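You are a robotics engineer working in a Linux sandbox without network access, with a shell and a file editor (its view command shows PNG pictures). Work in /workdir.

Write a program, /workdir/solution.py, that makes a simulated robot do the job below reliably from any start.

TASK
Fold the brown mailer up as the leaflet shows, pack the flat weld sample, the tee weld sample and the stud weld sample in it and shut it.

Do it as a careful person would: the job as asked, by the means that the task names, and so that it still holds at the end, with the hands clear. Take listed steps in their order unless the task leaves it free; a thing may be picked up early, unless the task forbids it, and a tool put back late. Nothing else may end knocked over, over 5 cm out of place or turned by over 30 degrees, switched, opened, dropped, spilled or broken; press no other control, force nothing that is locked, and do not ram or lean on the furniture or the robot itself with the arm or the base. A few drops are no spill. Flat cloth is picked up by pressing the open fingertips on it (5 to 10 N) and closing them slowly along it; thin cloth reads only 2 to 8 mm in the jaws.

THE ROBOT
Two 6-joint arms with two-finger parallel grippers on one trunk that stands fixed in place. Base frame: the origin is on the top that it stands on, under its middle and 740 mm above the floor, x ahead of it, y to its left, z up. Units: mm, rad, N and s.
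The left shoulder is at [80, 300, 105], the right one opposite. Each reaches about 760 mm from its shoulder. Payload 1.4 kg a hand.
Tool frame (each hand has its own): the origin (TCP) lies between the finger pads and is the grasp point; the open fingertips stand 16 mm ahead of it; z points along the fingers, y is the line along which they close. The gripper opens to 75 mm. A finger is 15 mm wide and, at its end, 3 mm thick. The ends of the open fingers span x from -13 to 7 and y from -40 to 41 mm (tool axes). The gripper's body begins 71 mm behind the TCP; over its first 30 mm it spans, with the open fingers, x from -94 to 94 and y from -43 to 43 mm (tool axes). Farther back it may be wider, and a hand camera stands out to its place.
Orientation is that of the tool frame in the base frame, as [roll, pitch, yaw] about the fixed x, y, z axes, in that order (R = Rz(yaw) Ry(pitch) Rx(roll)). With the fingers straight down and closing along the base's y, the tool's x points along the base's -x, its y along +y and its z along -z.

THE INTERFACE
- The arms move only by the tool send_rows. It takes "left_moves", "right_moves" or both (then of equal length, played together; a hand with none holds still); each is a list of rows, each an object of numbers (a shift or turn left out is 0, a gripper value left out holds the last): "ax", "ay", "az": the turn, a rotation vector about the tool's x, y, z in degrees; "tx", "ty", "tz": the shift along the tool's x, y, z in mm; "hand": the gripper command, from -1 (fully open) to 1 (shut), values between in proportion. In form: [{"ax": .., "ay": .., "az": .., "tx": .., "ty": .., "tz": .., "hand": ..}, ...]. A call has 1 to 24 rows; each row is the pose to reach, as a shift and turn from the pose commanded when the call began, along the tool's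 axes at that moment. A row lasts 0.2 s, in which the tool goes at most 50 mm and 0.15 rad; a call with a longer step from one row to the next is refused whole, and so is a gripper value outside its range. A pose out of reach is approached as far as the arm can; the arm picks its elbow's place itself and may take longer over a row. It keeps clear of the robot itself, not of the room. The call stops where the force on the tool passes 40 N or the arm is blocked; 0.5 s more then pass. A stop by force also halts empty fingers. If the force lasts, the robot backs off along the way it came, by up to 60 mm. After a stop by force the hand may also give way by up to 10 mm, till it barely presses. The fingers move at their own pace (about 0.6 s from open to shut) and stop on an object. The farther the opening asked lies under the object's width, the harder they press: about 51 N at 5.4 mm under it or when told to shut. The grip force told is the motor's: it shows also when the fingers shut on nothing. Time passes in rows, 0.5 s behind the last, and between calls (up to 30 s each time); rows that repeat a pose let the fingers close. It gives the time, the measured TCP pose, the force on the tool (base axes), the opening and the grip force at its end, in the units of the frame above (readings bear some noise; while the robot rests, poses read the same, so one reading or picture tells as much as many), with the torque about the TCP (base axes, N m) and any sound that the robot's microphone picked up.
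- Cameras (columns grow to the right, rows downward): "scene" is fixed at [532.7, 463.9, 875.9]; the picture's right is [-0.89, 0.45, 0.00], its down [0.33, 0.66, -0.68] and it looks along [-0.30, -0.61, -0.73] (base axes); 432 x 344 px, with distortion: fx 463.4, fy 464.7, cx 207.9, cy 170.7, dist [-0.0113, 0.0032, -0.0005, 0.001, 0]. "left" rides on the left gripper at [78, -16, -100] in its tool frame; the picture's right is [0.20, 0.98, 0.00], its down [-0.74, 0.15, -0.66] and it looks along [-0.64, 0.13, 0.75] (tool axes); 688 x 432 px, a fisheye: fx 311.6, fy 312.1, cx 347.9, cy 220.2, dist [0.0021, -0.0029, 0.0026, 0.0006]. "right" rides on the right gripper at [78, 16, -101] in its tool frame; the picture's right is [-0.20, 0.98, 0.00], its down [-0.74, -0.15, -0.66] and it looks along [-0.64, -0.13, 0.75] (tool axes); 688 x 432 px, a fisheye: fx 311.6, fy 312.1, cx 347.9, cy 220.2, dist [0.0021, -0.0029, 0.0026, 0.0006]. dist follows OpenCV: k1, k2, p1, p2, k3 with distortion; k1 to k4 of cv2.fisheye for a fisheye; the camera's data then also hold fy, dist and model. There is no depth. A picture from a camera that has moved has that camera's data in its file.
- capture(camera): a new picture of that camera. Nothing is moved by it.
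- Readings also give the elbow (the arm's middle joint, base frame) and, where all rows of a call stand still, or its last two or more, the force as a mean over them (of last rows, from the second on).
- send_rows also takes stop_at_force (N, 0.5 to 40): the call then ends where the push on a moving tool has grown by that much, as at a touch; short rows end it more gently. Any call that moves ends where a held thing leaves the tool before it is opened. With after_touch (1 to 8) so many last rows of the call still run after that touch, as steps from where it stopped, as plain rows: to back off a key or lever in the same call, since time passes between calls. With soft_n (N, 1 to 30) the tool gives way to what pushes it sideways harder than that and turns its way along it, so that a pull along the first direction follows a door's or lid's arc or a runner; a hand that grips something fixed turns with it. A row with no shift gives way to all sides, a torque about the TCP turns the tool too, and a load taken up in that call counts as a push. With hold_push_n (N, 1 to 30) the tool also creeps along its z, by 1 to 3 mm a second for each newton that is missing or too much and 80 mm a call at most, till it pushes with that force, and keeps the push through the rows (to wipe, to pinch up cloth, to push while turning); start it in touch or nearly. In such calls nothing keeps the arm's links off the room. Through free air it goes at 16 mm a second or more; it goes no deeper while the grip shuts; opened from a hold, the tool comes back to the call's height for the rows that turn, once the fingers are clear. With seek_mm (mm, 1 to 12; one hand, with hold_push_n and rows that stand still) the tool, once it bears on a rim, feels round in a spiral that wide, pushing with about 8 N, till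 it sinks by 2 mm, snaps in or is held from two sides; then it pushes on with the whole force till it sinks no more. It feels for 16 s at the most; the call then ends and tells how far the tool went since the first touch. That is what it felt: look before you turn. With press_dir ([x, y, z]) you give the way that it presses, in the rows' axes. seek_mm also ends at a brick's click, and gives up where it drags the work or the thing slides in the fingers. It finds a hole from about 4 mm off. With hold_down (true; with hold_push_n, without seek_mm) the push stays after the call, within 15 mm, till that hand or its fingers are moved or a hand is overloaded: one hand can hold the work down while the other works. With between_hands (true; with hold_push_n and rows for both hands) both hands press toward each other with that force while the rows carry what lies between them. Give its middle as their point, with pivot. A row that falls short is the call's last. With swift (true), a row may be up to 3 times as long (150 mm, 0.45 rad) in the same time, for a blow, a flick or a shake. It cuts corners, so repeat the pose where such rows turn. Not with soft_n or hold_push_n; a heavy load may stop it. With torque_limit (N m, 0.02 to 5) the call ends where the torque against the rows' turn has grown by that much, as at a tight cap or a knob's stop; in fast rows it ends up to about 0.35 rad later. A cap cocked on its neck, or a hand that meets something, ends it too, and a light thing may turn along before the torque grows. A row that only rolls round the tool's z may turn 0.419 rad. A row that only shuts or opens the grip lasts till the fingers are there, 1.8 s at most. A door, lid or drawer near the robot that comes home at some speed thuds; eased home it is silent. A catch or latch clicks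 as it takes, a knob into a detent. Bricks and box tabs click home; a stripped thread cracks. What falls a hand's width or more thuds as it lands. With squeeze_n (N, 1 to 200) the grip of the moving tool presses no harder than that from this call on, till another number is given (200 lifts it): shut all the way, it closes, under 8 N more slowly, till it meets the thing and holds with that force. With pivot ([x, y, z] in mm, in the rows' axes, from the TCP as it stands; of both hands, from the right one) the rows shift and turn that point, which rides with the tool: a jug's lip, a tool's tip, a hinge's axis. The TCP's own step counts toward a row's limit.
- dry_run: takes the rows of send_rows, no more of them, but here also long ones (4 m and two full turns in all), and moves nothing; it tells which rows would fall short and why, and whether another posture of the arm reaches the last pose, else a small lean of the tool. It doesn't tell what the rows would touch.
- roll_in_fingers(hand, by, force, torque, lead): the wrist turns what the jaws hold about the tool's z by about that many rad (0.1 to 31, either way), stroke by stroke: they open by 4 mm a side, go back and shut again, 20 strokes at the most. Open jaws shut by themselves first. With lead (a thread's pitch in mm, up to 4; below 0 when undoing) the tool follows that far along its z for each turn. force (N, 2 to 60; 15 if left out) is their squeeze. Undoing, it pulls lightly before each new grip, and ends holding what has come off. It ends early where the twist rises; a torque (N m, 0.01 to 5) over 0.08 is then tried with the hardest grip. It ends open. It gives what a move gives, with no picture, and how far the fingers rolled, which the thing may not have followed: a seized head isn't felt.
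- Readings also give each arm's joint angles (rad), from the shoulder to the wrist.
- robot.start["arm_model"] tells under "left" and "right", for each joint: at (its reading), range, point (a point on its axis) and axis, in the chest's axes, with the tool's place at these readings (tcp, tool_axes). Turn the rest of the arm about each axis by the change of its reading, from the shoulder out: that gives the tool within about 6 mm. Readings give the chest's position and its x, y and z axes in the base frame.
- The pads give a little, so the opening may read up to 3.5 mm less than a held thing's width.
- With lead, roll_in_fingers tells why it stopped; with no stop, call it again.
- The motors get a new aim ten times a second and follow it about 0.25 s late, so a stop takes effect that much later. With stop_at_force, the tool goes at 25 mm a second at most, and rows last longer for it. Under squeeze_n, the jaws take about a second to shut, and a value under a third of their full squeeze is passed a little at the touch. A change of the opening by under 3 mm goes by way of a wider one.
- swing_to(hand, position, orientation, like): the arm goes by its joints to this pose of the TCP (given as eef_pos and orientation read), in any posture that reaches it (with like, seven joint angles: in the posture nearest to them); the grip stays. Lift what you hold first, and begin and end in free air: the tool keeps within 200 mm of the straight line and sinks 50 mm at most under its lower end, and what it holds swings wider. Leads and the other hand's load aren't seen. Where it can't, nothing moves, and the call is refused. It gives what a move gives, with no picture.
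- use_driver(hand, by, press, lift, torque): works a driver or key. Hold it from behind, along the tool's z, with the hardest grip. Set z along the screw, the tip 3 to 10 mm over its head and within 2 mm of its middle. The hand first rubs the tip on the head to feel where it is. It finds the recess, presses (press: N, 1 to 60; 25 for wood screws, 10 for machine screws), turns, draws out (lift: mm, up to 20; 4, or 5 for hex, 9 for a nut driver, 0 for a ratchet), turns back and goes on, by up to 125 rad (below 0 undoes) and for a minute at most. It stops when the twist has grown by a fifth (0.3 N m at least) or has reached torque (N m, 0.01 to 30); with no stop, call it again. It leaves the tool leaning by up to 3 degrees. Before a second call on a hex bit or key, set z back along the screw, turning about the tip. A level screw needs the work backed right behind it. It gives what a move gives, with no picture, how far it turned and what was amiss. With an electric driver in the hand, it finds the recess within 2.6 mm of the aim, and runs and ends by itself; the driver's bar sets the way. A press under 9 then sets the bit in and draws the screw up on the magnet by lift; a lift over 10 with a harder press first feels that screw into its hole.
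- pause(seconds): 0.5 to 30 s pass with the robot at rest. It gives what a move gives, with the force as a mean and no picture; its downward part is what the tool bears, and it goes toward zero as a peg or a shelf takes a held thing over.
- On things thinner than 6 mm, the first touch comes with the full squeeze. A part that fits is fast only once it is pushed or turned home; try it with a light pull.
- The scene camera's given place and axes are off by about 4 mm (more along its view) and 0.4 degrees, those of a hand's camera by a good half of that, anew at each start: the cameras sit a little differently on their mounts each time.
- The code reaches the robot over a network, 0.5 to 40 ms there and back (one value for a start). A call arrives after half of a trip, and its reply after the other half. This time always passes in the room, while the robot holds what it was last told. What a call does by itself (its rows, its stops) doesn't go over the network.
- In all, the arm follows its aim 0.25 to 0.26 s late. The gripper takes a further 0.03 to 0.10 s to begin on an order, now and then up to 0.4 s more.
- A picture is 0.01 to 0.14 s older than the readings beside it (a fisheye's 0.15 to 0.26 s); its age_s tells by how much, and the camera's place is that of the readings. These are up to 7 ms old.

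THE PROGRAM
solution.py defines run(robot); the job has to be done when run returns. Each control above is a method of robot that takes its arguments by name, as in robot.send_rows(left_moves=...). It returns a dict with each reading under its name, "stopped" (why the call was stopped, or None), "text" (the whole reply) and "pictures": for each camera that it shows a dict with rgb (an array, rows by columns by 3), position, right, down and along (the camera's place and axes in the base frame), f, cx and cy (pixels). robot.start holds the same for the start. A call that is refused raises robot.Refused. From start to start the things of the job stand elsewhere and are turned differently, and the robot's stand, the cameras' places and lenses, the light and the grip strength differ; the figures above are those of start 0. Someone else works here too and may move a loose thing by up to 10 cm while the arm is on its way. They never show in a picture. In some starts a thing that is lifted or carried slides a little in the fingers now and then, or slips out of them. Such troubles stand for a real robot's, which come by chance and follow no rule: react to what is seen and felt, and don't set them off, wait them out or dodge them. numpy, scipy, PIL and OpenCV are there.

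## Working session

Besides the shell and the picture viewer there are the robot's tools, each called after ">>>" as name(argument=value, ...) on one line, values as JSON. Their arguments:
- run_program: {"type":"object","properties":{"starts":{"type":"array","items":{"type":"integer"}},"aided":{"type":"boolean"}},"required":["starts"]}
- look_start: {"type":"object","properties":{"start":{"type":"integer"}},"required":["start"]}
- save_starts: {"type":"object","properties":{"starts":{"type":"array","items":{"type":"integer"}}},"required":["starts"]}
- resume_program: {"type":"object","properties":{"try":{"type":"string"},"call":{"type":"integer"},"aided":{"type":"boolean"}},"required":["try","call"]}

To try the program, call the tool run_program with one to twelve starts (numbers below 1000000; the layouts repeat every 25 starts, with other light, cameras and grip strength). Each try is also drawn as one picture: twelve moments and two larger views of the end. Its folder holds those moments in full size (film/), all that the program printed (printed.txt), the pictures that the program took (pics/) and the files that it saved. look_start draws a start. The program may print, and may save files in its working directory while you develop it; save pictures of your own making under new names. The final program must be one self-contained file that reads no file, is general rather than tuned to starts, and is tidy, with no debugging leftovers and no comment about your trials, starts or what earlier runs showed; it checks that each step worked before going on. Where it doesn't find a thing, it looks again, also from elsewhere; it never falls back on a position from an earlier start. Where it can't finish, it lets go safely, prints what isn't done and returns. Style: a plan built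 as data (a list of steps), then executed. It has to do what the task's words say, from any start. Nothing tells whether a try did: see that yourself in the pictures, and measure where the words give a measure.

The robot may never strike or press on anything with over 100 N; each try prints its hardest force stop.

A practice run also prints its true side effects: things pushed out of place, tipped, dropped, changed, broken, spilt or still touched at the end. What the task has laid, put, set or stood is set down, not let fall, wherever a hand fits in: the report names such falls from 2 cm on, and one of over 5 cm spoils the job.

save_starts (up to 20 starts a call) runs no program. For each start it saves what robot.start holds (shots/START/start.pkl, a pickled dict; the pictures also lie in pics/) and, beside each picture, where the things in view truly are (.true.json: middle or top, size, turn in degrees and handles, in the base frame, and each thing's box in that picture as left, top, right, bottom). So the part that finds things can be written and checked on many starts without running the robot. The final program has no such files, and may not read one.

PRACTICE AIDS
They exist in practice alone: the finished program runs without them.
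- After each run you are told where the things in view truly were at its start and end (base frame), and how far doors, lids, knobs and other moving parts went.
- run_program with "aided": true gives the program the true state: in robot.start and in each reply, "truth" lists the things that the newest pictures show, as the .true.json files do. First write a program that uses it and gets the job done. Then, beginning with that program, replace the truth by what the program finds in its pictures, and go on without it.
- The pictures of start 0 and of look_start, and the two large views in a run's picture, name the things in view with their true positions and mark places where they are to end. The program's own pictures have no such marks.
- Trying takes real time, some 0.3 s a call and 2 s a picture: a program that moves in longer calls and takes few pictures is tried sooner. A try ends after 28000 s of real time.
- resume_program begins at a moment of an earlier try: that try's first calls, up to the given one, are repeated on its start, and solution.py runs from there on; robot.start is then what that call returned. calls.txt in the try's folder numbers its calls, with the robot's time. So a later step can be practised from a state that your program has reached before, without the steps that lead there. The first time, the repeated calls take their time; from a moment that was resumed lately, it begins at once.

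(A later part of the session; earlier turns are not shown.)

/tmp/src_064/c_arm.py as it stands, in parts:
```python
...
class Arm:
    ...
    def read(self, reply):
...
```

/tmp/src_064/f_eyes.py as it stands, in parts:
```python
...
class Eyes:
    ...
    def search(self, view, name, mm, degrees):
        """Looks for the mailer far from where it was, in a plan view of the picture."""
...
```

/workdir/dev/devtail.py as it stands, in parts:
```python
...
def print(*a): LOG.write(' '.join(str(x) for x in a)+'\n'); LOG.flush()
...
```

View /workdir/runs/064_start13/film.png

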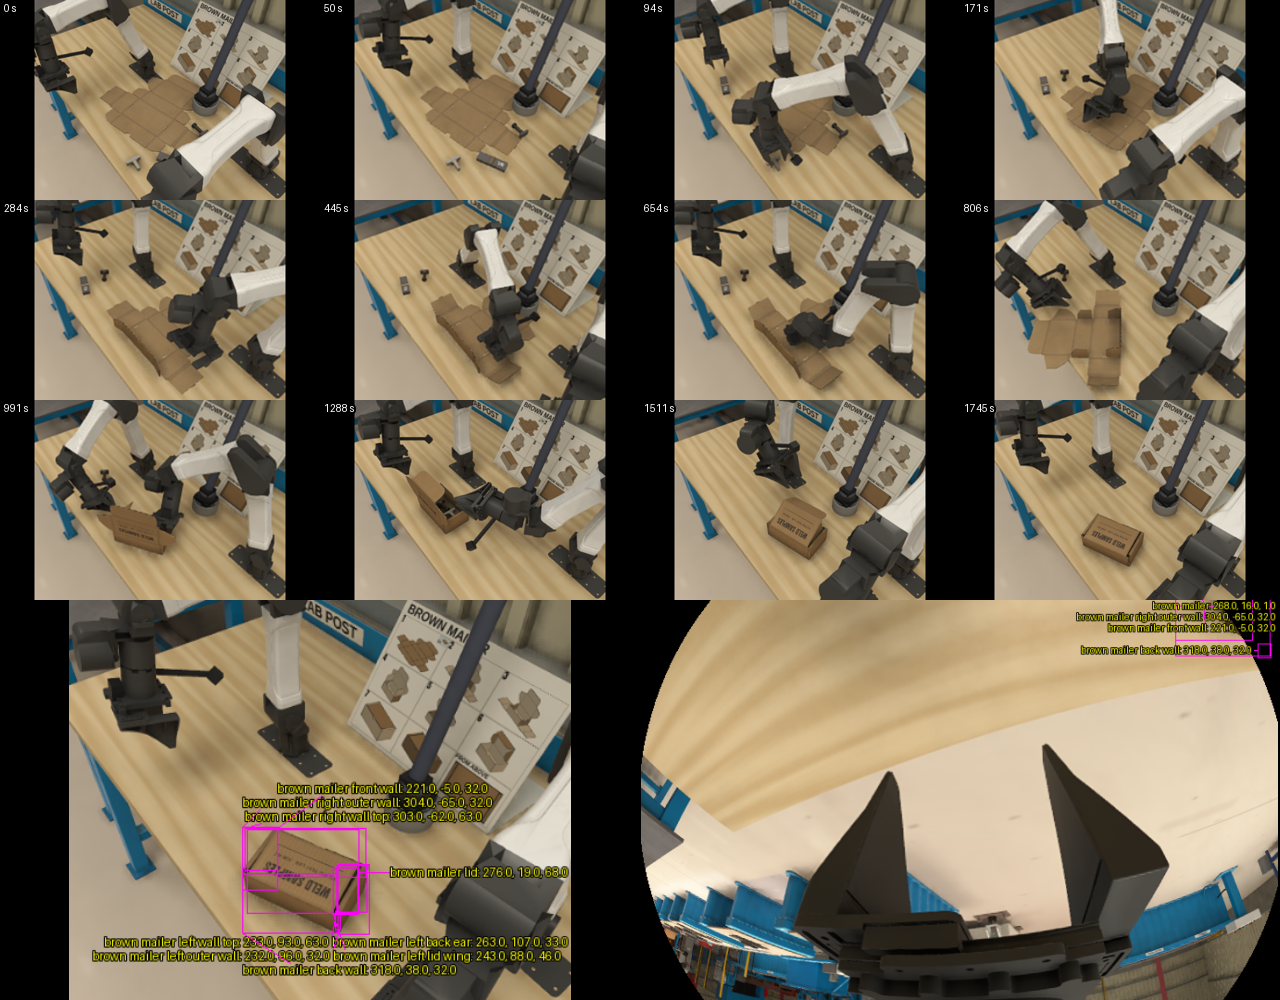

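```bash
cd /workdir; cat > /tmp/sh.py <<'E'
import sys,re
run=sys.argv[1]
for s in sys.argv[2:]:
    L=open(f'runs/{run}_start{s}/log.txt').read().split('\n')
    i=[k for k,l in enumerate(L) if 'lower_lid' in l and l.startswith('--')]
    if not i: continue
    print('----',s)
    k=i[0]
    while k<len(L) and not (L[k].startswith('==') or L[k].startswith('Trying')):
        l=re.sub(' +',' ',L[k]); k+=1
        if l.startswith('#') or l.startswith('--') or not re.search('=',l): continue
        print(l[:130])
E
python3 /tmp/sh.py 064 2 3 13 20 16 19 23 7 21
```

```text
---- 2
1036 r 18,55,151 e -5,3,12 F 5,1,11 w31.4/0 lid=-3 tuck=105 
1037 r 18,5,128 e -2,0,3 F 0,1,3 w31.7/3 back=91 lid=23 tuck=121 
1040 r 18,-17,103 e 0,-7,-3 F -1,4,4 w31.7/2 lid=55 tuck=116 wing-=88 
1042 r 18,-17,103 e 1,-4,-3 F -3,-7,0 w31.4/1 tuck=118 
1044 r 18,-27,75 e 1,-2,-4 F 0,0,4 w31.4/0 lid=76 
1046 r 18,-27,75 e 1,-1,-1 F -1,1,3 w31.4/0 back=89 
1047 r 19,-46,93 e 3,25,0 F 1,0,1 w52.2/1 back=84 lid=66 tuck=95 
1049 r 19,-46,93 e -3,12,5 F 0,8,7 w52.5/3 front=84 tuck=90 
1053 wait lid=69 tuck=87 top+=88 inner+=91 top-=88
1054 r 20,-23,75 e -12,4,12 F 0,4,5 w65.0/3 M212,-9,-73 inner-=91 flat@15,17,12/-178/t0 tee@41,-20,12/83/t0 stud@-25,-12,13/-12/t0
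1055 r 18,-17,165 e -3,2,2 F 0,0,-3 w64.3/0 M207,-13,-75 lid=42 tuck=75 
---- 3
859 r 21,56,151 e -1,-4,2 F 1,4,4 w31.8/0 lid=2 tuck=121 
860 r 21,6,128 e -1,2,2 F 0,0,5 w30.9/1 back=91 lid=22 tuck=127 
862 r 20,-13,103 e 0,-5,-3 F 1,3,6 w31.8/3 M240,-3,-75 lid=52 
867 r 20,-23,75 e 0,-4,-4 F 4,-2,8 w31.3/0 lid=75 tuck=125 
868 r 21,-24,75 e 1,-1,-4 F 1,-4,6 w31.3/1 front=90 
870 r 22,-42,93 e 2,18,0 F 0,-4,0 w51.7/0 back=86 lid=69 tuck=77 
871 r 22,-42,93 e 1,7,-2 F -1,-1,0 w51.7/0 back=90 
872 r 22,-42,93 e 0,1,-1 F -2,6,1 w51.7/1 lid=71 
873 r 22,-51,67 e 2,-4,3 F 6,-1,16 w63.5/0 lid=86 tuck=49 
875 wait tuck=42
876 r 22,-51,75 e -1,-3,4 F 1,0,-2 w63.7/0 lid=82 tuck=60 
877 r 22,-51,165 e -3,4,2 F 1,1,-3 w63.7/0 lid=53 
---- 13
852 r 22,57,151 e -2,-5,2 F 2,5,4 w31.7/0 lid=3 tuck=120 
853 r 21,5,128 e -2,2,3 F 0,5,6 w30.4/3 back=91 lid=24 tuck=125 
854 r 20,5,128 e 0,2,1 F 0,-2,1 w34.6/1 tuck=122 
855 r 20,-15,103 e 0,-4,-1 F -2,4,4 w30.4/4 M239,-3,-74 lid=51 tuck=128 
857 r 21,-14,103 e 0,1,0 F -1,3,3 w31.7/2 lid=48 tuck=132 
858 r 21,-24,75 e 0,-3,-2 F 1,1,5 w32.0/3 lid=72 tuck=128 
862 r 21,-42,93 e 0,19,0 F -1,2,2 w52.1/0 back=87 lid=66 tuck=86 top-=90 inner-=89 
863 r 21,-42,93 e 3,6,-3 F -2,2,1 w52.1/0 back=90 lid=69 tuck=78 
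865 r 24,-52,67 e 2,-4,3 F 8,1,16 w64.0/0 M238,-1,-75 front=91 lid=86 tuck=49 
866 r 24,-52,67 e 3,-5,1 F 6,2,15 w64.0/0 tuck=47 
867 wait tuck=41
868 r 24,-52,75 e -1,-4,2 F 1,1,-1 w64.4/0 lid=83 tuck=60 
869 r 24,-52,165 e -4,4,-1 F 1,0,-2 w64.4/0 lid=54 
---- 20
789 r 25,57,151 e -5,4,12 F 5,-5,8 w31.4/0 M242,4,-72 lid=-6 tuck=105 
790 r 24,5,128 e -2,2,3 F 2,1,4 w31.0/2 back=91 lid=22 tuck=123 top-=91 inner-=88 
791 r 24,6,128 e -1,2,1 F 1,3,4 w35.2/2 tuck=121 
792 r 24,-14,103 e 1,-4,-3 F 0,1,4 w34.6/1 M239,2,-73 lid=50 
793 r 24,-12,103 e 0,0,-2 F 0,-5,2 w31.7/3 lid=48 tuck=132 
794 r 24,-22,75 e 0,-4,-5 F 2,2,6 w31.7/1 lid=73 tuck=128 
798 r 25,-41,93 e 1,19,-1 F -2,-2,-1 w52.2/1 back=85 lid=67 tuck=85 
799 r 25,-41,93 e 3,6,-2 F -1,0,0 w52.2/0 back=89 lid=69 tuck=79 
801 r 26,-50,67 e 1,-2,2 F 6,1,15 w64.0/0 front=91 back=91 lid=86 tuck=52 top+=90 inner+=89 
803 wait tuck=44
804 r 26,-50,75 e -3,-4,4 F 1,2,-2 w64.0/0 lid=81 tuck=62 
805 r 26,-50,165 e -4,5,2 F -1,-1,-2 w64.0/0 lid=53 
---- 16
861 r 19,57,151 e 0,-3,2 F 1,6,5 w31.6/0 lid=2 tuck=122 
862 r 19,5,128 e -1,5,2 F 0,5,5 w32.0/1 back=91 lid=21 tuck=127 
865 r 19,-18,103 e 0,-4,-4 F -1,5,4 w31.8/3 lid=54 tuck=122 
870 r 19,-27,75 e 0,-4,-2 F 2,-1,6 w31.4/1 lid=74 tuck=120 
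874 r 19,-46,93 e 2,24,-2 F -1,-2,0 w51.8/1 back=83 lid=70 tuck=96 
875 r 19,-46,93 e 3,4,-3 F 0,-2,-1 w51.8/1 back=88 lid=74 tuck=100 
877 r 19,-55,67 e 5,-8,-2 F 5,1,13 w63.6/0 lid=94 tuck=86 
---- 19
799 r 20,55,151 e -1,-2,2 F 2,6,4 w31.6/0 lid=2 tuck=121 
800 r 19,2,128 e -2,2,2 F 2,4,6 w31.4/1 back=91 lid=24 inner+=89 
802 r 18,-20,103 e 0,-3,-1 F -1,5,4 w31.7/3 lid=52 tuck=119 top+=90 
806 r 18,-30,75 e 1,-3,-3 F 1,1,5 w31.6/2 lid=74 
810 r 18,-48,93 e 2,25,-1 F -1,-1,0 w52.5/1 back=84 lid=68 tuck=97 
811 r 20,-40,93 e 2,5,-1 F -2,3,4 w52.4/1 M239,-5,-78 back=87 lid=70 tuck=100 
813 r 21,-49,67 e 5,-10,-3 F 7,0,14 w64.3/0 lid=94 tuck=85 
---- 23
849 r 19,57,151 e 0,-2,2 F 2,6,5 w31.6/0 lid=2 tuck=122 
850 r 19,5,128 e -2,4,4 F 2,5,6 w31.9/2 back=91 lid=21 top+=91 inner+=89 
853 r 18,-16,103 e 1,-6,-3 F -1,5,3 w32.2/3 M241,-4,-73 lid=54 tuck=118 
858 r 18,-27,75 e 0,-2,-3 F 2,-3,4 w31.6/0 lid=75 
862 r 18,-46,93 e 3,27,-2 F -1,-2,0 w52.4/1 back=84 lid=68 tuck=97 
863 r 20,-40,93 e 1,6,-4 F -1,6,3 w52.4/1 M237,-5,-76 back=88 lid=71 tuck=101 
865 r 21,-48,67 e 5,-9,-2 F 1,2,8 w64.0/0 lid=94 tuck=86 
868 r 21,-48,75 e 0,-9,2 F 1,0,-4 w64.2/0 lid=91 tuck=89 
---- 7
790 r 18,55,151 e -1,-3,2 F 2,6,5 w31.4/0 lid=2 tuck=121 
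791 r 18,4,128 e -2,3,2 F 2,4,5 w30.2/2 back=91 lid=22 tuck=126 
793 r 17,-16,103 e 0,-4,0 F -1,6,3 w32.2/3 lid=50 tuck=122 
796 r 17,-16,103 e 1,-2,-2 F 2,-4,2 w31.9/1 tuck=124 
797 r 17,-26,75 e 0,-3,-3 F -1,2,4 w32.2/3 lid=74 
801 r 17,-47,93 e 1,25,-1 F 0,-2,0 w52.1/1 back=84 lid=67 tuck=97 
802 r 21,-32,93 e 1,6,-1 F -2,6,3 w52.1/1 M230,-8,-81 lid=70 
803 r 21,-32,93 e 1,1,-1 F 2,0,2 w52.1/1 back=86 tuck=100 
804 r 22,-41,67 e 6,-10,-2 F 5,1,13 w64.1/0 back=89 lid=94 tuck=86 
---- 21
885 r 20,56,152 e -1,-3,2 F 1,6,5 w32.0/0 lid=2 tuck=123 
886 r 19,6,128 e -2,5,3 F 0,1,3 w30.7/3 back=91 lid=18 tuck=130 
887 r 19,9,128 e -2,2,1 F 1,4,5 w34.9/2 M242,-3,-73 tuck=128 
888 r 21,-9,103 e -2,-2,2 F -1,2,4 w34.6/1 M238,-3,-74 lid=43 tuck=131 wing-=9 top-=96 inner-=84 
890 r 19,-16,75 e -1,-4,-3 F 0,3,6 w31.7/2 M234,-5,-70 lid=71 tuck=136 tee@-47,-1,12/-96/t0 
894 r 16,-40,93 e 4,18,-4 F -1,-2,0 w52.2/1 M239,-4,-68 lid=62 tuck=105 wing-=-6 
895 r 19,-30,93 e 3,6,-3 F -3,5,1 w52.5/1 M231,-7,-73 lid=64 wing-=-7 flat@15,27,12/176/t0 
898 r 21,-33,67 e 2,-2,1 F 3,3,9 w64.3/1 lid=89 tuck=91 wing-=-25 
901 r 21,-33,75 e -2,-7,1 F 3,1,-2 w64.3/0 lid=84 tuck=95 wing-=-22 
902 r 21,-33,165 e -3,2,0 F 0,1,-3 w64.3/0 lid=72 tuck=102 wing-=-14 
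908 r 23,-56,67 e 4,0,-3 F 5,-4,18 w64.0/0 lid=89 tuck=90 wing-=-29 
909 r 23,-56,67 e 5,0,-4 F 6,-3,18 w64.0/0 wing-=-40 
910 wait lid=93 tuck=87 wing-=-56
911 r 23,-56,75 e 1,3,-3 F 0,0,-2 w64.3/0 lid=88 tuck=91 wing-=-31 
912 r 23,-56,165 e 1,1,-2 F 0,0,-3 w64.3/0 lid=85 tuck=94 
```

```bash
cd /workdir; dev/L 064 13 869 980 150 | grep -v "^#" | cut -c1-120
```

```text
869 r 24,-52,165 e -4,4,-1 F 1,0,-2 w64.4/0 lid=54 
871 look r FAILED s-66 d 4,-1,2 back:86/91 lid:40/54 tuck:74/61 top-:93/90 
872 r 47,-51,204 e -1,3,-2 F 0,-5,-4 w64.4/0 
874 look r FAILED s-73 d 4,-1,2 back:86/91 lid:40/54 tuck:74/61 top-:93/90 
876 look s s214 d 0,1,1 lid:48/54 tuck:67/61 outer+:87/90 
878 look r s-102 d -1,0,0 lid:56/54 inner-:92/90 
Trying to shut the lid: the lid has sprung open.
TROUBLE recover
880 look s s175 d -1,0,0 inner-:93/90 
884 look l s151 d 0,1,0 
888 look r s105 d 0,1,0 outer+:86/90 
== 888 recovered t=1525
-- 888 lower_lid
889 r 50,-20,155 e -5,4,-3 F 4,-5,-3 w74.9/0 
890 r 40,-81,155 e 0,-3,-7 F 0,0,2 w41.9/0 
891 r 40,-81,150 e -1,-2,-4 F 0,0,3 w41.9/0 
893 look r s97 d -1,1,0 outer+:86/90 
894 r 39,-79,153 e 0,0,-2 F -1,-1,0 w41.9/0 
895 r 22,-40,102 e -1,0,0 F 1,-3,5 w30.7/0 M249,6,-73 back=83 lid=66 tuck=84 flat@18,11,12/178/t0 stud@22,-31,13/178/t0 
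896 r 21,-47,93 e 1,-6,-8 F 1,-4,-1 w31.4/0 M257,10,-70 lid=80 tuck=76 flat@20,1,12/175/t0 stud@21,-41,13/175/t0 
897 r 21,-47,93 e 1,-4,-4 F -2,-2,-3 w31.4/0 lid=78 
898 r 21,-47,93 e 1,-4,-3 F 1,-2,2 w31.4/0 
899 r 21,-47,93 e 1,-3,-4 F 3,-6,2 w31.4/0 
900 r 21,-51,83 e 0,-2,0 F 1,1,3 w31.4/0 lid=81 
901 r 20,-52,75 e 0,-1,-1 F 0,1,3 w31.4/0 lid=85 tuck=65 
902 r 14,-83,93 e 4,9,-4 F -1,-5,-2 w52.1/0 M267,15,-66 lid=72 tuck=74 flat@20,-11,12/171/t0 stud:226,-24,13/105/t0 
903 r 14,-83,93 e 3,3,-2 F -1,-6,-2 w52.1/0 lid=66 tuck=76 
904 r 14,-83,93 e 0,0,-1 F 1,-2,-3 w52.1/0 
-- 904 press_lid
905 r 13,-92,67 e 4,-6,-3 F 1,0,2 w64.0/0 lid=57 tuck=83 
906 r 13,-92,67 e 10,-7,-11 F 1,-2,0 w64.0/0 
908 r 13,-92,75 e -3,0,5 F -1,-1,-2 w64.0/0 lid=49 
909 r 13,-92,165 e -2,3,0 F 0,-2,-3 w64.0/0 lid=45 tuck=78 
911 look r FAILED s-100 d -30,-15,-9 back:86/83 lid:40/45 tuck:74/78 outer+:86/90 inner-:95/90 
912 r 35,-96,204 e -1,1,-3 F -2,-2,-4 w64.0/0 
914 look r FAILED s-35 d -30,-15,-9 back:86/83 lid:40/45 tuck:74/78 outer+:86/90 inner-:95/90 
916 look s s221 d -8,-3,0 back:79/83 tuck:82/78 outer+:87/90 inner-:95/90 
918 look r s-57 d -7,-2,0 lid:41/45 tuck:87/78 outer+:86/90 inner-:95/90 
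Trying to shut the lid: the lid has sprung open.
TROUBLE recover
920 look s s219 d -6,-2,0 back:80/83 lid:42/45 tuck:84/78 outer+:87/90 inner-:96/90 
924 look l s94 d -3,0,0 lid:42/45 tuck:84/78 top-:87/90 inner-:97/90 flat@15,23,12/178/t0 stud@19,-19,13/178/t0
928 look r s117 d -2,0,0 tuck:84/78 top-:87/90 inner-:97/90 
== 928 recovered t=1607
-- 928 lower_lid
929 r 74,-93,172 e 0,5,-5 F 4,-3,-4 w74.9/0 
930 r 39,-37,175 e 1,-2,-7 F -2,2,3 w47.9/0 
932 look r s130 d -2,0,0 tuck:84/78 top-:87/90 inner-:97/90 
933 r 39,-37,175 e 0,-1,-1 F -2,3,3 w47.9/0 
934 r 20,-7,121 e -1,-4,-2 F 1,-2,4 w30.4/0 lid=49 tuck=118 
935 r 20,-24,96 e 1,-2,-3 F 2,-2,1 w31.4/1 lid=70 tuck=104 
936 r 20,-24,96 e 1,-2,-3 F -2,4,2 w31.4/1 tuck=102 
937 r 20,-24,96 e 1,-2,-2 F -1,4,2 w31.4/0 
938 r 20,-24,96 e 1,-2,-2 F 0,-5,-1 w31.4/1 
939 r 20,-26,93 e -1,-4,-3 F 3,4,2 w31.4/0 lid=73 tuck=100 
940 r 20,-26,93 e 0,-3,-2 F 1,1,2 w31.4/0 
941 r 20,-26,93 e 0,-2,-1 F 1,2,1 w31.4/0 
942 r 20,-31,75 e -1,-3,0 F 1,1,2 w31.4/0 lid=82 
943 r 20,-31,75 e -2,-1,-1 F 2,-4,-2 w31.4/0 tuck=102 
944 r 19,-50,93 e 3,23,-1 F -1,-2,-1 w52.5/0 lid=72 tuck=98 
945 r 19,-50,93 e 2,4,-2 F -1,-5,-1 w52.5/0 lid=79 tuck=96 
946 r 19,-50,93 e 1,0,-1 F 0,-3,0 w52.5/0 
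-- 946 press_lid
947 r 19,-59,67 e 3,-6,-2 F 1,0,7 w63.4/0 lid=99 tuck=80 
948 r 19,-59,67 e 3,-7,-4 F 3,3,9 w63.4/0 
950 r 19,-59,75 e -4,-3,2 F 0,1,-4 w63.4/0 lid=92 tuck=87 
951 r 19,-59,165 e -3,4,-3 F -1,0,-2 w63.4/0 
953 look r s132 d 3,1,0 back:90/84 lid:74/90 tuck:99/89 inner-:98/90 
-- 957 press_lid
958 r 20,-54,67 e 6,-3,-5 F 7,-2,16 w63.4/0 lid=99 tuck=79 
959 r 20,-54,67 e 6,-3,-6 F 8,-1,18 w63.4/0 
960 wait top+=89
961 r 20,-54,75 e 1,3,-4 F 1,-5,-1 w63.4/0 lid=95 tuck=84 
962 r 20,-54,165 e -1,6,-5 F 0,0,-2 w63.4/0 lid=88 tuck=90 
964 look r FAILED s25 d 3,1,0 back:86/83 lid:40/88 tuck:74/90 inner-:98/90 
965 r 42,-54,204 e -1,3,-3 F -1,-5,-4 w63.4/0 
967 look r s98 d 8,3,0 front:86/91 back:90/83 lid:76/88 tuck:100/90 inner-:98/90 
-- 971 press_lid
972 r 20,-48,67 e 9,-3,-4 F 3,-1,11 w63.4/0 lid=99 tuck=79 
973 r 20,-48,67 e 10,-3,-5 F 3,-1,16 w63.4/0 
975 r 21,-48,75 e 5,3,-2 F 1,0,-3 w63.4/0 lid=93 tuck=86 
976 r 21,-48,165 e -1,4,-3 F 0,0,-3 w63.4/0 lid=90 tuck=88 
978 look r s39 d 8,3,0 front:86/91 back:90/83 inner-:100/90 
== 978 22 shut the lid t=1734
```

```bash
cd /workdir; for s in 2 3 13 24 16 19 20 21 23 7; do echo -n "$s: "; for w in wing- wing+; do grep -v look runs/064_start$s/log.txt | awk '/^-- .*lower_lid/{exit} {print}' | grep -o "$w=[-0-9]*" | tail -4 | cut -d= -f2 | tr '\n' ' '; echo -n " | "; done; echo; done;  grep "^==" runs/064_start21/log.txt | tail -8
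```

```text
2: 54 97 154 86  | 104 160 158 96  | 
3: 57 101 158 95  | 56 100 157 88  | 
13: 56 98 155 93  | 60 101 157 91  | 
24: 97 159 156 94  | 55 100 155 91  | 
16: 101 162 158 92  | 99 152 156 91  | 
19: 100 160 157 93  | 100 159 157 92  | 
20: 55 103 158 90  | 101 150 158 94  | 
21: 49 25 17 20  | 57 103 159 93  | 
23: 57 103 158 95  | 57 99 157 94  | 
7: 57 102 157 93  | 58 100 160 94  | 
== 695 17 pack the tee sample t=1206
== 718 18 pack the stud sample t=1236
== 759 recovered t=1301
== 787 19 fold the tuck flap t=1359
== 833 20 fold the first wing t=1440
== 863 21 fold the second wing t=1504
== 914 22 shut the lid t=1624
== 919 23 take the hands away t=1633
```

```bash
cd /workdir; dev/L 064 21 718 886 170 | grep -v "^#" | sed 's/ flat@.*//' | cut -c1-135 | grep -E "=|look|Try|^--"
```

```text
718 look l s48 d 0,-1,0 
== 718 18 pack the stud sample t=1236
723 look r s151 d 0,-1,0 
732 look r s162 d 1,-2,0 inner+:89/87 top-:95/92 
737 look l s8 d -44,76,-1 inner+:89/87 top-:95/92 
740 look l FAILED s-74 d -44,76,-1 inner+:89/87 top-:95/92 
Trying to fold the tuck flap: the left hand has missed the tuck flap.
746 look s s5 d 55,14,0 lid:-6/-0 inner+:89/87 top-:95/92 
749 look l FAILED s18 d 55,14,0 back:81/84 lid:-6/-0 top-:95/92 inner-:90/87 
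750 l -60,64,130 e 1,3,-3 F 2,2,1 w74.9/0 M250,-189,-61 lid=-19 tuck=-10 wing-=50 top-=92 tee@-48,-6,12/-93/t0 
751 wait wing-=53
752 look l FAILED s-146 d 75,46,-29 back:81/84 lid:-6/-19 tuck:1/-10 wing-:0/53 top-:95/92 inner-:90/87 
753 l -181,104,130 e -4,-1,-3 F 5,-1,2 w74.9/0 lid=-7 tuck=-2 wing-=26 
755 look l s108 d 1,5,1 tuck:1/-2 wing-:0/26 
759 look r s158 d 0,1,0 tuck:1/-2 wing-:0/26 inner-:91/87 
== 759 recovered t=1301
762 look r s118 d 0,1,0 top-:95/92 inner-:92/87 
771 look r s176 d 1,-1,0 top+:89/92 top-:96/92 inner-:92/87 
776 look l FAILED s-48 d 1,-1,0 tuck:1/-2 top+:89/92 wing-:0/26 top-:96/92 
780 l -52,93,193 e 0,1,0 F -1,0,2 w1.9/53 lid=-11 tuck=4 
781 l -56,46,137 e 3,0,1 F -1,-5,2 w2.2/52 M269,-169,-90 lid=-5 tuck=130 wing-=20 
783 l -56,39,170 e 3,1,-1 F 0,-1,-4 w2.2/53 M268,-171,-88 tuck=84
784 l -56,39,170 e 2,2,1 F 1,0,-5 w30.1/0 tuck=78 
787 look s s134 d -1,0,0 top+:89/92 wing-:0/20 top-:95/92 
== 787 19 fold the tuck flap t=1359
791 look r s177 d 0,0,0 top+:89/92 top-:96/92 
800 look l FAILED s-35 d 1,1,1 top+:89/92 wing-:0/20 top-:96/92 inner-:93/87 
803 look l s80 d -3,2,0 front:87/90 back:80/84 lid:-7/-4 top+:89/92 wing-:0/20 top-:96/92 inner-:93/87 
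807 look l FAILED s-15 d -3,2,0 front:87/90 back:80/84 lid:-7/-4 top+:89/92 wing-:0/20 top-:96/92 inner-:93/87 
810 look l FAILED s-86 d -3,2,0 front:87/90 back:80/84 lid:-7/-4 top+:89/92 wing-:0/20 top-:96/92 inner-:93/87 
812 look s s133 d 1,0,0 front:87/90 top+:89/92 wing-:0/20 top-:97/92 inner-:93/87 
814 look l s59 d -1,1,0 front:86/90 top+:89/92 wing-:0/20 top-:96/92 inner-:93/87 
817 look l s57 d -1,1,0 front:85/90 top+:89/92 wing-:0/20 top-:96/92 inner-:93/87 
822 l -117,53,109 e 2,-7,3 F -4,5,0 w34.9/0 lid=-2 wing-=49 
823 l -103,46,107 e 3,-6,5 F -1,-4,-1 w51.8/0 lid=-5 wing-=25 
825 l -51,52,108 e 1,1,4 F -2,-4,0 w16.0/0 lid=-2 wing-=17 
827 l -95,49,107 e 1,1,1 F 1,5,-1 w55.7/0 lid=-4 wing-=20 
830 look l s53 d -1,1,0 front:85/90 wing-:92/20 top-:96/92 
== 833 20 fold the first wing t=1440
839 look l s142 d -1,0,0 front:85/90 inner+:91/88 wing-:92/20 top-:96/92 inner-:94/88 
848 look r s118 d 0,0,0 front:86/91 inner+:90/88 wing-:92/20 top-:96/92 inner-:94/88 
851 r 116,99,101 e 0,-2,-1 F 2,6,-2 w35.5/0 front=91 
852 r 117,55,109 e -2,-3,2 F 2,8,-1 w35.2/0 back=91 wing+=22 
853 r 101,49,107 e -2,-4,3 F 2,-5,-1 w51.8/0 wing+=57 
854 r 75,56,107 e -3,0,4 F 2,-5,-1 w57.6/0 lid=2 wing+=103 
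855 r 50,55,107 e -1,0,2 F 4,1,2 w14.7/0 wing+=159 
857 r 94,51,107 e -1,1,1 F 0,5,-1 w56.0/0 lid=-0 wing+=93 
858 r 141,51,144 e -2,8,-1 F -1,-4,0 w56.0/0 back=84 
860 look r s51 d 0,-1,1 front:86/91 wing-:92/20 top-:96/92 inner-:94/88 
== 863 21 fold the second wing t=1504
869 look r s148 d -1,0,0 front:86/91 top-:95/92 inner-:94/88 
871 r 25,-55,40 e -1,1,0 F -2,2,0 w2.9/11 front=88 
878 look r s155 d 2,0,1 front:86/89 top-:95/92 
-- 878 lower_lid
883 look r s80 d 2,0,1 front:86/89 lid:-3/-0 wing-:92/20 top-:96/92 
885 r 20,56,152 e -1,-3,2 F 1,6,5 w32.0/0 lid=2 tuck=123 
886 r 19,6,128 e -2,5,3 F 0,1,3 w30.7/3 back=91 lid=18 tuck=130 
```

```bash
cd /workdir; dev/L 064 21 722 745 170 | grep -v "^#" | cut -c1-165; grep -n "def " src/f_eyes.py; cat dev/ol.py | head -60
```

```text
723 look r s151 d 0,-1,0 
728 r 38,-58,40 e -9,5,1 F -6,3,8 w2.9/18 M270,-157,-90 
732 look r s162 d 1,-2,0 inner+:89/87 top-:95/92 
737 look l s8 d -44,76,-1 inner+:89/87 top-:95/92 
740 look l FAILED s-74 d -44,76,-1 inner+:89/87 top-:95/92 
Trying to fold the tuck flap: the left hand has missed the tuck flap.
TROUBLE recover
3:def make_marks():
20:def outline(mailer):
26:def covered(frames, eye, points):
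38:def shadowed(spheres, eye, points):
48:def nudge(values):
53:def twist(point, axis):
58:def nudges(frame):
84:    def __init__(self, rig):
100:    def mailer(self):
103:    def forget(self, indices, values, spreads):
108:    def measure(self, misses, moves, noise):
114:    def expect(self, name, angle, spread=8):
118:    def expect_either(self, *cases):
124:    def loosen(self, names, spread):
129:    def spread(self, name):
133:    def disturb(self, mm=3, degrees=1.2):
137:    def carried(self, motion, mm=4, degrees=2):
144:    def tool(self, hand):
154:    def camera(self, view, name):
164:    def edges(self, view, name, panels=np.ones(len(PANELS), bool)):
183:        def pixels(p):
211:    def matches(view, edges, windows):
220:        def slope(pixels, blur):
223:        def band(fall, rise):
237:    def roughly(self, view, name, prior, share):
259:    def swing(self, view, name, hinge, prior):
275:    def finely(self, view, name, prior, window):
292:    def fit(self, view, name, prior, share=1.0):
310:    def search(self, view, name, mm, degrees):
343:    def locate(self, view, name, mm, degrees):
361:    def unaimed(self, name):
364:    def see_fingers(self, view, hand):
377:    def age(self, name):
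391:    def tell_arms(self):
399:    def take(self, name):
409:    def look(self, name):
426:    def glance(self, name):
432:    def plan(self, middle, half, cell, inside=False):
435:    def samples_in(self, plan):
447:    def note_table(self):
454:    def sample(self, name):
461:    def sample_inside(self, name):
470:    def on_table(self, place):
474:    def free(self, points):
# offline helpers
import glob,pickle,json,time,sys
exec(''.join(open(f).read() for f in sorted(glob.glob('/workdir/src/[a-y]_*.py'))))
np.set_printoptions(suppress=True,precision=1,linewidth=200)
class FakeRobot:
    def __init__(s,start): s.start=pickle.load(open(f'/workdir/shots/{start%25}/start.pkl','rb'))
def truth0(start):
    T={}
    for f in glob.glob(f'/workdir/shots/{start}/pics/*.true.json'):
        t=json.load(open(f)); t=t if isinstance(t,list) else t['things']
        T.update({x['name']:x for x in t})
    return T
def draw(eyes,view,name):
    im=np.ascontiguousarray(view.rgb[...,::-1].astype(np.uint8)); e=eyes.edges(view,name)
    if len(e.at):
        o,s=eyes.matches(view,e,1.5*e.noise+.6)
        for a,f,c in zip(e.at,s.max(1)>0,e.cut): cv2.circle(im,tuple(int(v) for v in np.round(a*8)),7,((0,255,0) if c else (255,200,0)) if f else (0,0,255),-1,cv2.LINE_AA,3)
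    return im
def grid(ims,c,s=1):
    ims=[cv2.resize(i,None,fx=s,fy=s,interpolation=cv2.INTER_AREA) for i in ims]; H=max(i.shape[0] for i in ims); W=max(i.shape[1] for i in ims); out=np.zeros((H*-(-len(ims)//c),W*c,3),np.uint8)
    for k,i in enumerate(ims): out[k//c*H:k//c*H+i.shape[0],k%c*W:k%c*W+i.shape[1]]=i
    cv2.imwrite('/tmp/m.png',out)
def loadrun(run):
    d=sorted(glob.glob(f'/workdir/runs/{run.rstrip(chr(47))}*'))[0]; S=pickle.load(open(d+'/shots.pkl','rb'))
    F=sorted([f for f in glob.glob(d+'/pics/*.png') if '/000_' not in f],key=lambda f:int(f.split('/')[-1].split('_')[0]))[-len(S):]
    for s,f in zip(S,F): s['pic']['rgb']=cv2.imread(f)[...,::-1].copy()
    return int(d.split('start')[-1]),S
def setarms(rig,s):
    for h,a in rig.arms.items(): a.joints=s['q'][h]; a.width=s['w'][h]; a.tcp=a.chain(a.joints)[0]
def marks(run):
    with open(glob.glob(f'/workdir/runs/{run}*')[0]+'/marks.pkl','rb') as f:
        while f.peek(1):
            m=pickle.load(f); m['eyes']['table']=m['eyes']['table'].astype(float); yield m
def jobat(run,call):
    st=int(run.split('start')[1]); job=Job(FakeRobot(st)); m=[m for m in marks(run) if m['calls']<=call][-1]
    for h,a in job.rig.arms.items(): a.__dict__.update(m['arms'][h])
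    job.eyes.__dict__.update(m['eyes']); job.rig.mailer=job.mailer; return job
```

```bash
cd /workdir; sed -n 1,330p src/f_eyes.py
```

```text
def make_marks():
    """Points along the flat blank's edges: (panel, panel across the edge or -1, x, y, outward x, outward y)."""
    names, marks = list(PANELS), []
    shapes = [np.float32(PANELS[name][3]) for name in names]
    for index, shape in enumerate(shapes):
        corners = shape if cv2.contourArea(shape, True) > 0 else shape[::-1]
        for a, b in zip(corners, np.roll(corners, -1, 0)):
            n, along = int(np.linalg.norm(b - a) / 5), unit(b - a)
            out = np.array([along[1], -along[0]])
            for point in (a + (b - a) * (i + 0.5) / n for i in range(n)):
                across = next((k for k, outline in enumerate(shapes) if k != index
                               and cv2.pointPolygonTest(outline, tuple(point + 3.5 * out), False) >= 0), -1)
                if across < 0 or PANELS[names[across]][0] != names[index]:
                    marks.append((index, across, *point, *out))
    return np.array(marks)


def outline(mailer):
    """Where the marks now are."""
    flat = np.c_[MARKS[:, 2:4], np.full(len(MARKS), CARD / 2), np.ones(len(MARKS))]
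    return np.einsum("nij,nj->ni", mailer.panels[OWNER, :3], flat)


def covered(frames, eye, points):
    """Which points the mailer's panels, in these frames, hide from an eye."""
    hidden = np.zeros(len(points), bool)
    for name, flat in zip(PANELS, np.linalg.inv(frames)):
        start, ends = apply(flat, eye), apply(flat, points)
        part = (CARD / 2 - start[2]) / (ends[:, 2] - start[2] + 1e-9)
        met = (start + part[:, None] * (ends - start))[:, :2]
        inside = (met @ HULLS[name][:, :2].T + HULLS[name][:, 2]).max(1) < 1.5
        hidden |= inside & (part > 0) & (part < 1) & (np.abs(ends[:, 2] - CARD / 2) > 2.5)
    return hidden


def shadowed(spheres, eye, points):
    """Which points these spheres hide from an eye."""
    middles = spheres[:, :3] - eye
    clear = np.linalg.norm(middles, axis=1) > spheres[:, 3] + 22
    lengths = np.linalg.norm(points - eye, axis=1)[:, None]
    reach = (points - eye) / lengths @ middles[clear].T
    miss = (middles[clear] ** 2).sum(1) - reach ** 2
    return ((reach > 0) & (reach < lengths) & (miss < (spheres[clear, 3] + 1.5) ** 2)).any(1)


def nudge(values):
    """A small shift (mm) and turn (degrees) as a frame."""
    return rigid(rotation(np.radians(values[3:])), values[:3])


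def twist(point, axis):
    """Turn and shift at the origin for one degree about an axis."""
    return np.radians(np.r_[axis, np.cross(point, axis)])


def nudges(frame):
    """The twists that go with a nudge's six values in a frame."""
    axes = frame[:3, :3].T
    return np.vstack([np.c_[0 * axes, axes], [twist(frame[:3, 3], axis) for axis in axes]])


MARKS = make_marks()
OWNER, ACROSS = MARKS[:, 0].astype(int), MARKS[:, 1].astype(int)
IS_CREASE = np.array([k >= 0 and PANELS[list(PANELS)[i]][0] == list(PANELS)[k] for i, k in zip(OWNER, ACROSS)])
HANGS_ON = np.array([[hinge in lineage(name) for hinge in HINGES] for name in PANELS])

# What the pictures tell, and how well it is known beforehand (mm, degrees).
UNKNOWNS = {"place": [30, 30, 8], "angles": [0.2] * len(HINGES), "scene": [4] * 3 + [0.4] * 3,
            "shake": [0.3] * 3 + [0.07] * 3}
for side in HANDS:
    UNKNOWNS |= {side: [2] * 3 + [0.25] * 3, side + " joints": [1, 1, 1, 2.7, 2.7, 2.7],
                 side + " play": [0.05, 0.05, 0.05, 0.2, 0.2, 0.2], side + " footing": [50] * 3 + [0.3, 0.4, 0.01]}
FOOTING_PITCH = -0.9
TABLE = (300, 0), 720  # middle and half size of the square that is searched for samples
ENDS = np.cumsum([len(spread) for spread in UNKNOWNS.values()])
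PART = {name: np.arange(end - len(spread), end) for (name, spread), end in zip(UNKNOWNS.items(), ENDS)}


class Eyes:
    """A Kalman filter over the mailer's place and folds and the arms' and cameras' errors, fed by edges."""

    def __init__(self, rig):
        self.rig = rig
        self.state = np.zeros(ENDS[-1])
        self.doubt = np.diag(np.concatenate(list(UNKNOWNS.values())) ** 2)
        self.posture = {hand: arm.joints for hand, arm in rig.arms.items()}
        self.random = np.random.default_rng(0)
        self.last, self.sightings, self.packed = None, {name: [] for name in SAMPLES}, {}
        self.table = np.zeros((2 * TABLE[1] // 5 + 1,) * 2)
        self.support, self.cases, self.warm = 0, [], {}
        for hand, arm in rig.arms.items():
            self.state[PART[hand + " footing"][4]] = FOOTING_PITCH
            tcp, twists = self.tool(hand)
            self.measure(arm.tcp[:3, 3] - tcp[:3, 3], (np.cross(twists[:, :3], tcp[:3, 3]) + twists[:, 3:]).T, 1.5)
        self.tell_arms()

    @property
    def mailer(self):
        return Mailer(self.state[PART["place"]], dict(zip(HINGES, self.state[PART["angles"]])))

    def forget(self, indices, values, spreads):
        self.state[indices] = values
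        self.doubt[indices, :] = self.doubt[:, indices] = 0
        self.doubt[indices, indices] = np.square(spreads)

    def measure(self, misses, moves, noise):
        """Takes in measurements, given how far the state misses them and how each unknown moves them."""
        gain = self.doubt @ moves.T @ np.linalg.inv(moves @ self.doubt @ moves.T + noise ** 2 * np.eye(len(misses)))
        self.state += gain @ misses
        self.doubt -= gain @ moves @ self.doubt

    def expect(self, name, angle, spread=8):
        """A crease has been worked and should now stand at about this angle."""
        self.forget([PART["angles"][HINGES.index(name)]], angle, spread)

    def expect_either(self, *cases):
        """A hand's next look decides between cases, each {crease: (angle, spread)}. Till then the first is taken."""
        self.cases = cases
        for name, values in cases[0].items():
            self.expect(name, *values)

    def loosen(self, names, spread):
        """These creases may have given a little."""
        for index in (PART["angles"][HINGES.index(name)] for name in names):
            self.doubt[index, index] += spread ** 2

    def spread(self, name):
        index = PART["angles"][HINGES.index(name)]
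        return np.sqrt(self.doubt[index, index])

    def disturb(self, mm=3, degrees=1.2):
        """The mailer has been touched, so it may have slid."""
        self.doubt[PART["place"], PART["place"]] += np.square([mm, mm, degrees])

    def carried(self, motion, mm=4, degrees=2):
        """The mailer has gone along with a hand."""
        frame, place = motion @ self.mailer.frame, self.mailer.place
        yaw = np.degrees(np.arctan2(frame[1, 0], frame[0, 0]))
        self.state[PART["place"]] = *frame[:2, 3], place[2] + wrap(yaw - place[2])
        self.disturb(mm, degrees)

    def tool(self, hand):
        """The tool's true frame, and how each unknown moves it."""
        arm, twists = self.rig.arms[hand], np.zeros((len(self.state), 6))
        errors = np.radians(self.state[PART[hand + " joints"]] + self.state[PART[hand + " play"]])
        tcp, points, axes = arm.chain(arm.joints + errors + arm.sag(arm.joints))
        footing = nudge(self.state[PART[hand + " footing"]])
        twists[PART[hand + " joints"]] = twists[PART[hand + " play"]] = list(map(twist, apply(footing, points), axes))
        twists[PART[hand + " footing"]] = nudges(footing)
        return footing @ tcp, twists

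    def camera(self, view, name):
        """The camera's true frame, and how each unknown moves it."""
        frame, twists = view.given, np.zeros((len(self.state), 6))
        if name in HANDS:
            tcp, twists = self.tool(name)
            frame = tcp @ inverse(self.rig.arms[name].tcp) @ frame
        frame = frame @ nudge(self.state[PART[name]] + self.state[PART["shake"]])
        twists[PART[name]] = twists[PART["shake"]] = nudges(frame)
        return frame, twists

    def edges(self, view, name, panels=np.ones(len(PANELS), bool)):
        """The mailer's edges that should show: points, their pixels and how the unknowns move these."""
        mailer, (camera, twists) = self.mailer, self.camera(view, name)
        frames, eye = mailer.panels, camera[:3, 3]
        own, next_to = frames[OWNER], frames[ACROSS]
        flat = np.c_[MARKS[:, 2:4], np.full(len(MARKS), CARD / 2), np.ones(len(MARKS))]
        points, beside = (np.einsum("nij,nj->ni", f, flat)[:, :3] for f in (own, next_to))
        out, face = np.einsum("nij,nj->ni", own[:, :3, :2], MARKS[:, 4:]), own[:, :3, 2]
        along, sight = np.cross(face, out), eye - points
        front, next_front = (np.sign((sight * f[:, :3, 2]).sum(1))[:, None] for f in (own, next_to))
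        bend = np.degrees(np.arccos((face * next_to[:, :3, 2]).sum(1).clip(-1, 1)))
        narrow = np.array([panel[:3] in ("top", "inn") for panel in PANELS])[OWNER]
        scored = IS_CREASE & (bend < 10) & (front[:, 0] > 0) & ~narrow
        folded = IS_CREASE & (bend > 30)
        cut = ~IS_CREASE & ((ACROSS < 0) | (np.linalg.norm(points - beside, axis=1) > 6))
        thick = cut & ((sight * out).sum(1) > 0)
        lift = np.where(folded[:, None], (front * face + next_front * next_to[:, :3, 2]) * 0.75, front * face)
        points = points + CARD / 2 * lift * ~thick[:, None]

        def pixels(p):
            return view.pixels(apply(inverse(camera), p))

        at = pixels(points)
        flow = np.stack([pixels(points + step) - at for step in np.eye(3)], -1)
        tangent = np.einsum("nij,nj->ni", flow, along)
        scale = view.focus[0] / np.linalg.norm(sight, axis=1)
        normals = tangent[:, ::-1] * (1, -1) / np.linalg.norm(tangent, axis=1)[:, None]
        pull = np.einsum("ni,nij->nj", normals, flow)
        widths = thick * CARD * np.abs((pull * face).sum(1)) + scored * 6 * np.abs((pull * out).sum(1))
        shown = ((scored & (widths > 3) | folded | cut) & (view.sample(view.usable, at) > 0.9) & (points[:, 2] > -1)
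                 & (np.linalg.norm(tangent, axis=1) > 0.35 * scale) & panels[OWNER])
        for side in "+-":
            if mailer.angles["top" + side] + mailer.angles["inner" + side] > 150:
                shown &= ~np.isin(OWNER, [list(PANELS).index(wall + " ear" + side) for wall in ("front", "back")])
                shown &= ~(cut & (OWNER == list(PANELS).index("inner" + side)))
        shown[shown] = ~covered(frames, eye, points[shown]) & ~shadowed(view.blockers, eye, points[shown])
        wrench = np.c_[np.cross(points, pull), pull]
        moves = -wrench @ twists.T
        moves[:, PART["place"]] = np.c_[pull[:, :2], wrench @ twist(mailer.frame[:3, 3], UP)]
        creases = [mailer.crease(hinge) for hinge in HINGES]
        moves[:, PART["angles"]] = wrench @ np.array([twist(c[:3, 3], -c[:3, 1]) for c in creases]).T * HANGS_ON[OWNER]
        noise = np.hypot(0.7, scale * np.select([cut, scored], [0.4, 0.7], 1.2))
        return SimpleNamespace(**{key: value[shown] for key, value in dict(
            points=points, out=out, at=at, normals=normals, widths=widths, scored=scored, cut=cut, moves=moves,
            noise=noise, owner=OWNER).items()})

    @staticmethod
    def matches(view, edges, windows):
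        """For each edge point the four strongest edges across it: their offsets in pixels and strengths."""
        offsets = np.arange(-windows.max() - 1, windows.max() + 1.1, 0.5)
        normals = edges.normals[:, None]
        line = edges.at[:, None] + normals * offsets[:, None]
        half = normals * np.maximum(edges.widths, 2)[:, None, None] / 2

        tangents = normals[..., ::-1] * (1, -1)

        def slope(pixels, blur):
            return sum(view.slope(pixels + k * tangents, normals, blur) for k in (-2, 0, 2)) / 3

        def band(fall, rise):
            return np.sqrt(np.maximum(-fall, 0) * np.maximum(rise, 0))

        step = np.abs(slope(line, 0.9)) / 0.1
        score = band(slope(line - half, 2.5), slope(line + half, 2.5))
        flutes = np.sort([band(*(view.slope(line + side * 0.8 * half + k * tangents, normals, 0.9) for side in (-1, 1)))
                          for k in (-4, -2, 0, 2, 4)], axis=0)[-2] / np.where(edges.widths < 3, 0.07, 0.14)[:, None]
        thick = np.maximum(flutes, np.minimum(step, np.where(edges.widths < 3, 1.2, 0.5)[:, None]))
        strength = np.where(edges.scored[:, None], np.minimum(score / 0.022, 1 + score),
                            np.where(edges.widths[:, None] > 1, thick, step)) * view.sample(view.usable, line)
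        peaks = (strength >= maximum_filter1d(strength, 7)) & (strength > 0.45) & (np.abs(offsets) < windows[:, None])
        best = np.argsort(-strength * peaks, axis=1)[:, :4]
        return offsets[best], np.take_along_axis(np.minimum(strength, 1.3) / 1.3 * peaks, best, 1)

    def roughly(self, view, name, prior, share):
        """Draws many guesses at the unknowns and closes in on those that put most edges on edges."""
        edges = self.edges(view, name)
        values, vectors = np.linalg.eigh(self.doubt)
        root = vectors * np.sqrt(values.clip(1e-9))
        _, sizes, ways = np.linalg.svd(edges.moves @ root, full_matrices=False)
        ways = ways[:max(1, (sizes > 5).sum())].T
        effect = np.float32(edges.moves @ root @ ways)
        lead = ways.T @ np.linalg.solve(root, self.state - prior)
        offsets, strengths = map(np.float32, self.matches(
            view, edges, (3 * share * np.linalg.norm(effect, axis=1) + 4).clip(0, 70)))
        guesses = self.random.normal(0, 1.2 * share, (2500, ways.shape[1]))
        for _ in range(7):
            moved = np.float32(guesses) @ effect.T
            blur = np.maximum(0.3 * moved.std(0), 1.5)
            fit = np.max([s / (1 + ((moved - o) / blur) ** 2) for o, s in zip(offsets.T, strengths.T)], 0)
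            order = np.argsort(((guesses + lead) ** 2).sum(1) - fit.sum(1))[:40]
            best = guesses[order]
            guesses = best[self.random.integers(0, 40, 900) * self.random.integers(1, 41, 900) // 40]
            guesses = guesses + self.random.normal(0, 0.6 / np.sqrt(40), (900, 40)) @ (best - best.mean(0))
        self.state += root @ ways @ best[:10].mean(0)

    def swing(self, view, name, hinge, prior):
        """Tries a crease at all its likely angles and keeps the one that puts most edges on edges."""
        index, spread = PART["angles"][HINGES.index(hinge)], self.spread(hinge)
        loose = [k for k, h in enumerate(HINGES) if self.spread(h) > 4 and h not in lineage(hinge)]
        counted = HANGS_ON[:, HINGES.index(hinge)] & ~HANGS_ON[:, loose].any(1)
        best = []
        for angle in prior[index] + np.arange(-3.5 * spread, 3.5 * spread, 2.5):
            self.state[index] = angle
            edges = self.edges(view, name, counted)
            support = -((angle - prior[index]) / spread) ** 2 / 2
            if len(edges.at):
                offsets, strengths = self.matches(view, edges, 3 * edges.noise + 1)
                support += np.sum((strengths / (1 + (offsets / (2 * edges.noise[:, None])) ** 2)).max(1) - 0.3)
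            best.append((support, angle))
        self.state[index] = max(best)[1]

    def finely(self, view, name, prior, window):
        """One robust least-squares step. Gives the edges, which of them were found, and the new doubt."""
        edges = self.edges(view, name)
        offsets, strengths = self.matches(view, edges, window * edges.noise + 1)
        nearest = (strengths / (1 + (offsets / window) ** 2)).argmax(1)[:, None]
        offsets, strengths = (np.take_along_axis(a, nearest, 1)[:, 0] for a in (offsets, strengths))
        known, step = np.linalg.inv(self.doubt), np.zeros(len(prior))
        for slack in (window / 2, window / 3, 1):
            misses = (offsets - edges.moves @ step) / edges.noise
            weights = strengths / (1 + (misses / slack) ** 2) ** 2
            share = np.bincount(edges.owner, np.abs(misses) + 9 * (strengths == 0) < 2 * slack)[edges.owner]
            weights *= (share > 0.45 * np.bincount(edges.owner)[edges.owner] + 2) / (2 * edges.noise) ** 2
            doubt = np.linalg.inv(known + edges.moves.T * weights @ edges.moves)
            step = doubt @ (edges.moves.T @ (weights * offsets) + known @ (prior - self.state))
        self.state += step
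        return edges, (strengths > 0) & (np.abs(misses) < 1.5), (doubt + doubt.T) / 2

    def fit(self, view, name, prior, share=1.0):
        """Fits the mailer to a picture. Gives False, and is back at the prior, where it doesn't match."""
        loose = [hinge for hinge in HINGES if self.spread(hinge) > 4]
        stages = [(self.roughly, prior, share), (self.roughly, prior, 0.35 * share)]
        stages += [(self.swing, hinge, prior) for hinge in loose]
        for stage, *values in stages + [(self.finely, prior, window) for window in (5, 3, 2.5)]:
            if len(self.edges(view, name).at) < 30:
                self.state = prior
                return False
            result = stage(view, name, *values)
        edges, found, doubt = result
        self.support = found.sum() - 1.5 * (~found).sum()
        if np.average(found, weights=1 + 2 * edges.cut) < 0.66:
            self.state = prior
            return False
        self.doubt = doubt
        return True

    def search(self, view, name, mm, degrees):
        """Looks for the mailer far from where it was, in a plan view of the picture."""
        camera, mailer, cell = self.camera(view, name)[0], self.mailer, 3
        points = outline(mailer)
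        along = np.einsum("nij,nj->ni", mailer.panels[OWNER, :3, :2], MARKS[:, :3:-1] * (-1, 1))
        use = ((ACROSS < 0) | IS_CREASE & (points[:, 2] > 20)) & (np.abs(along[:, 2]) < 0.3)
        use &= ~covered(mailer.panels, camera[:3, 3], points)
        arms, along, layers = (points - mailer.frame[:3, 3])[use], along[use], np.round(points[use, 2] / 12)
        n, margin = mm // cell, 310 // cell
        steps = np.arange(-n - margin, n + margin + 1) * cell
        ground = np.stack(np.meshgrid(steps + mailer.place[0], steps + mailer.place[1], indexing="ij"), -1)
        maps = {}
        for layer in np.unique(layers):
            plane = np.dstack([ground, np.full(ground.shape[:2], 12 * layer + 2)])
            at = view.pixels(apply(inverse(camera), plane))
            level = cv2.GaussianBlur(view.sample(view.level, at), (0, 0), 0.9)
            usable = cv2.erode(view.sample(view.usable, at), np.ones((5, 5), np.uint8))
            dx, dy = np.gradient(level)
            for k in range(12):
                across, lengthwise = (np.abs(dx * cosd(15 * k + a) + dy * sind(15 * k + a)) for a in (90, 0))
                edge = np.float32(np.minimum((across - lengthwise) / 0.04, 1).clip(0) * usable)
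```

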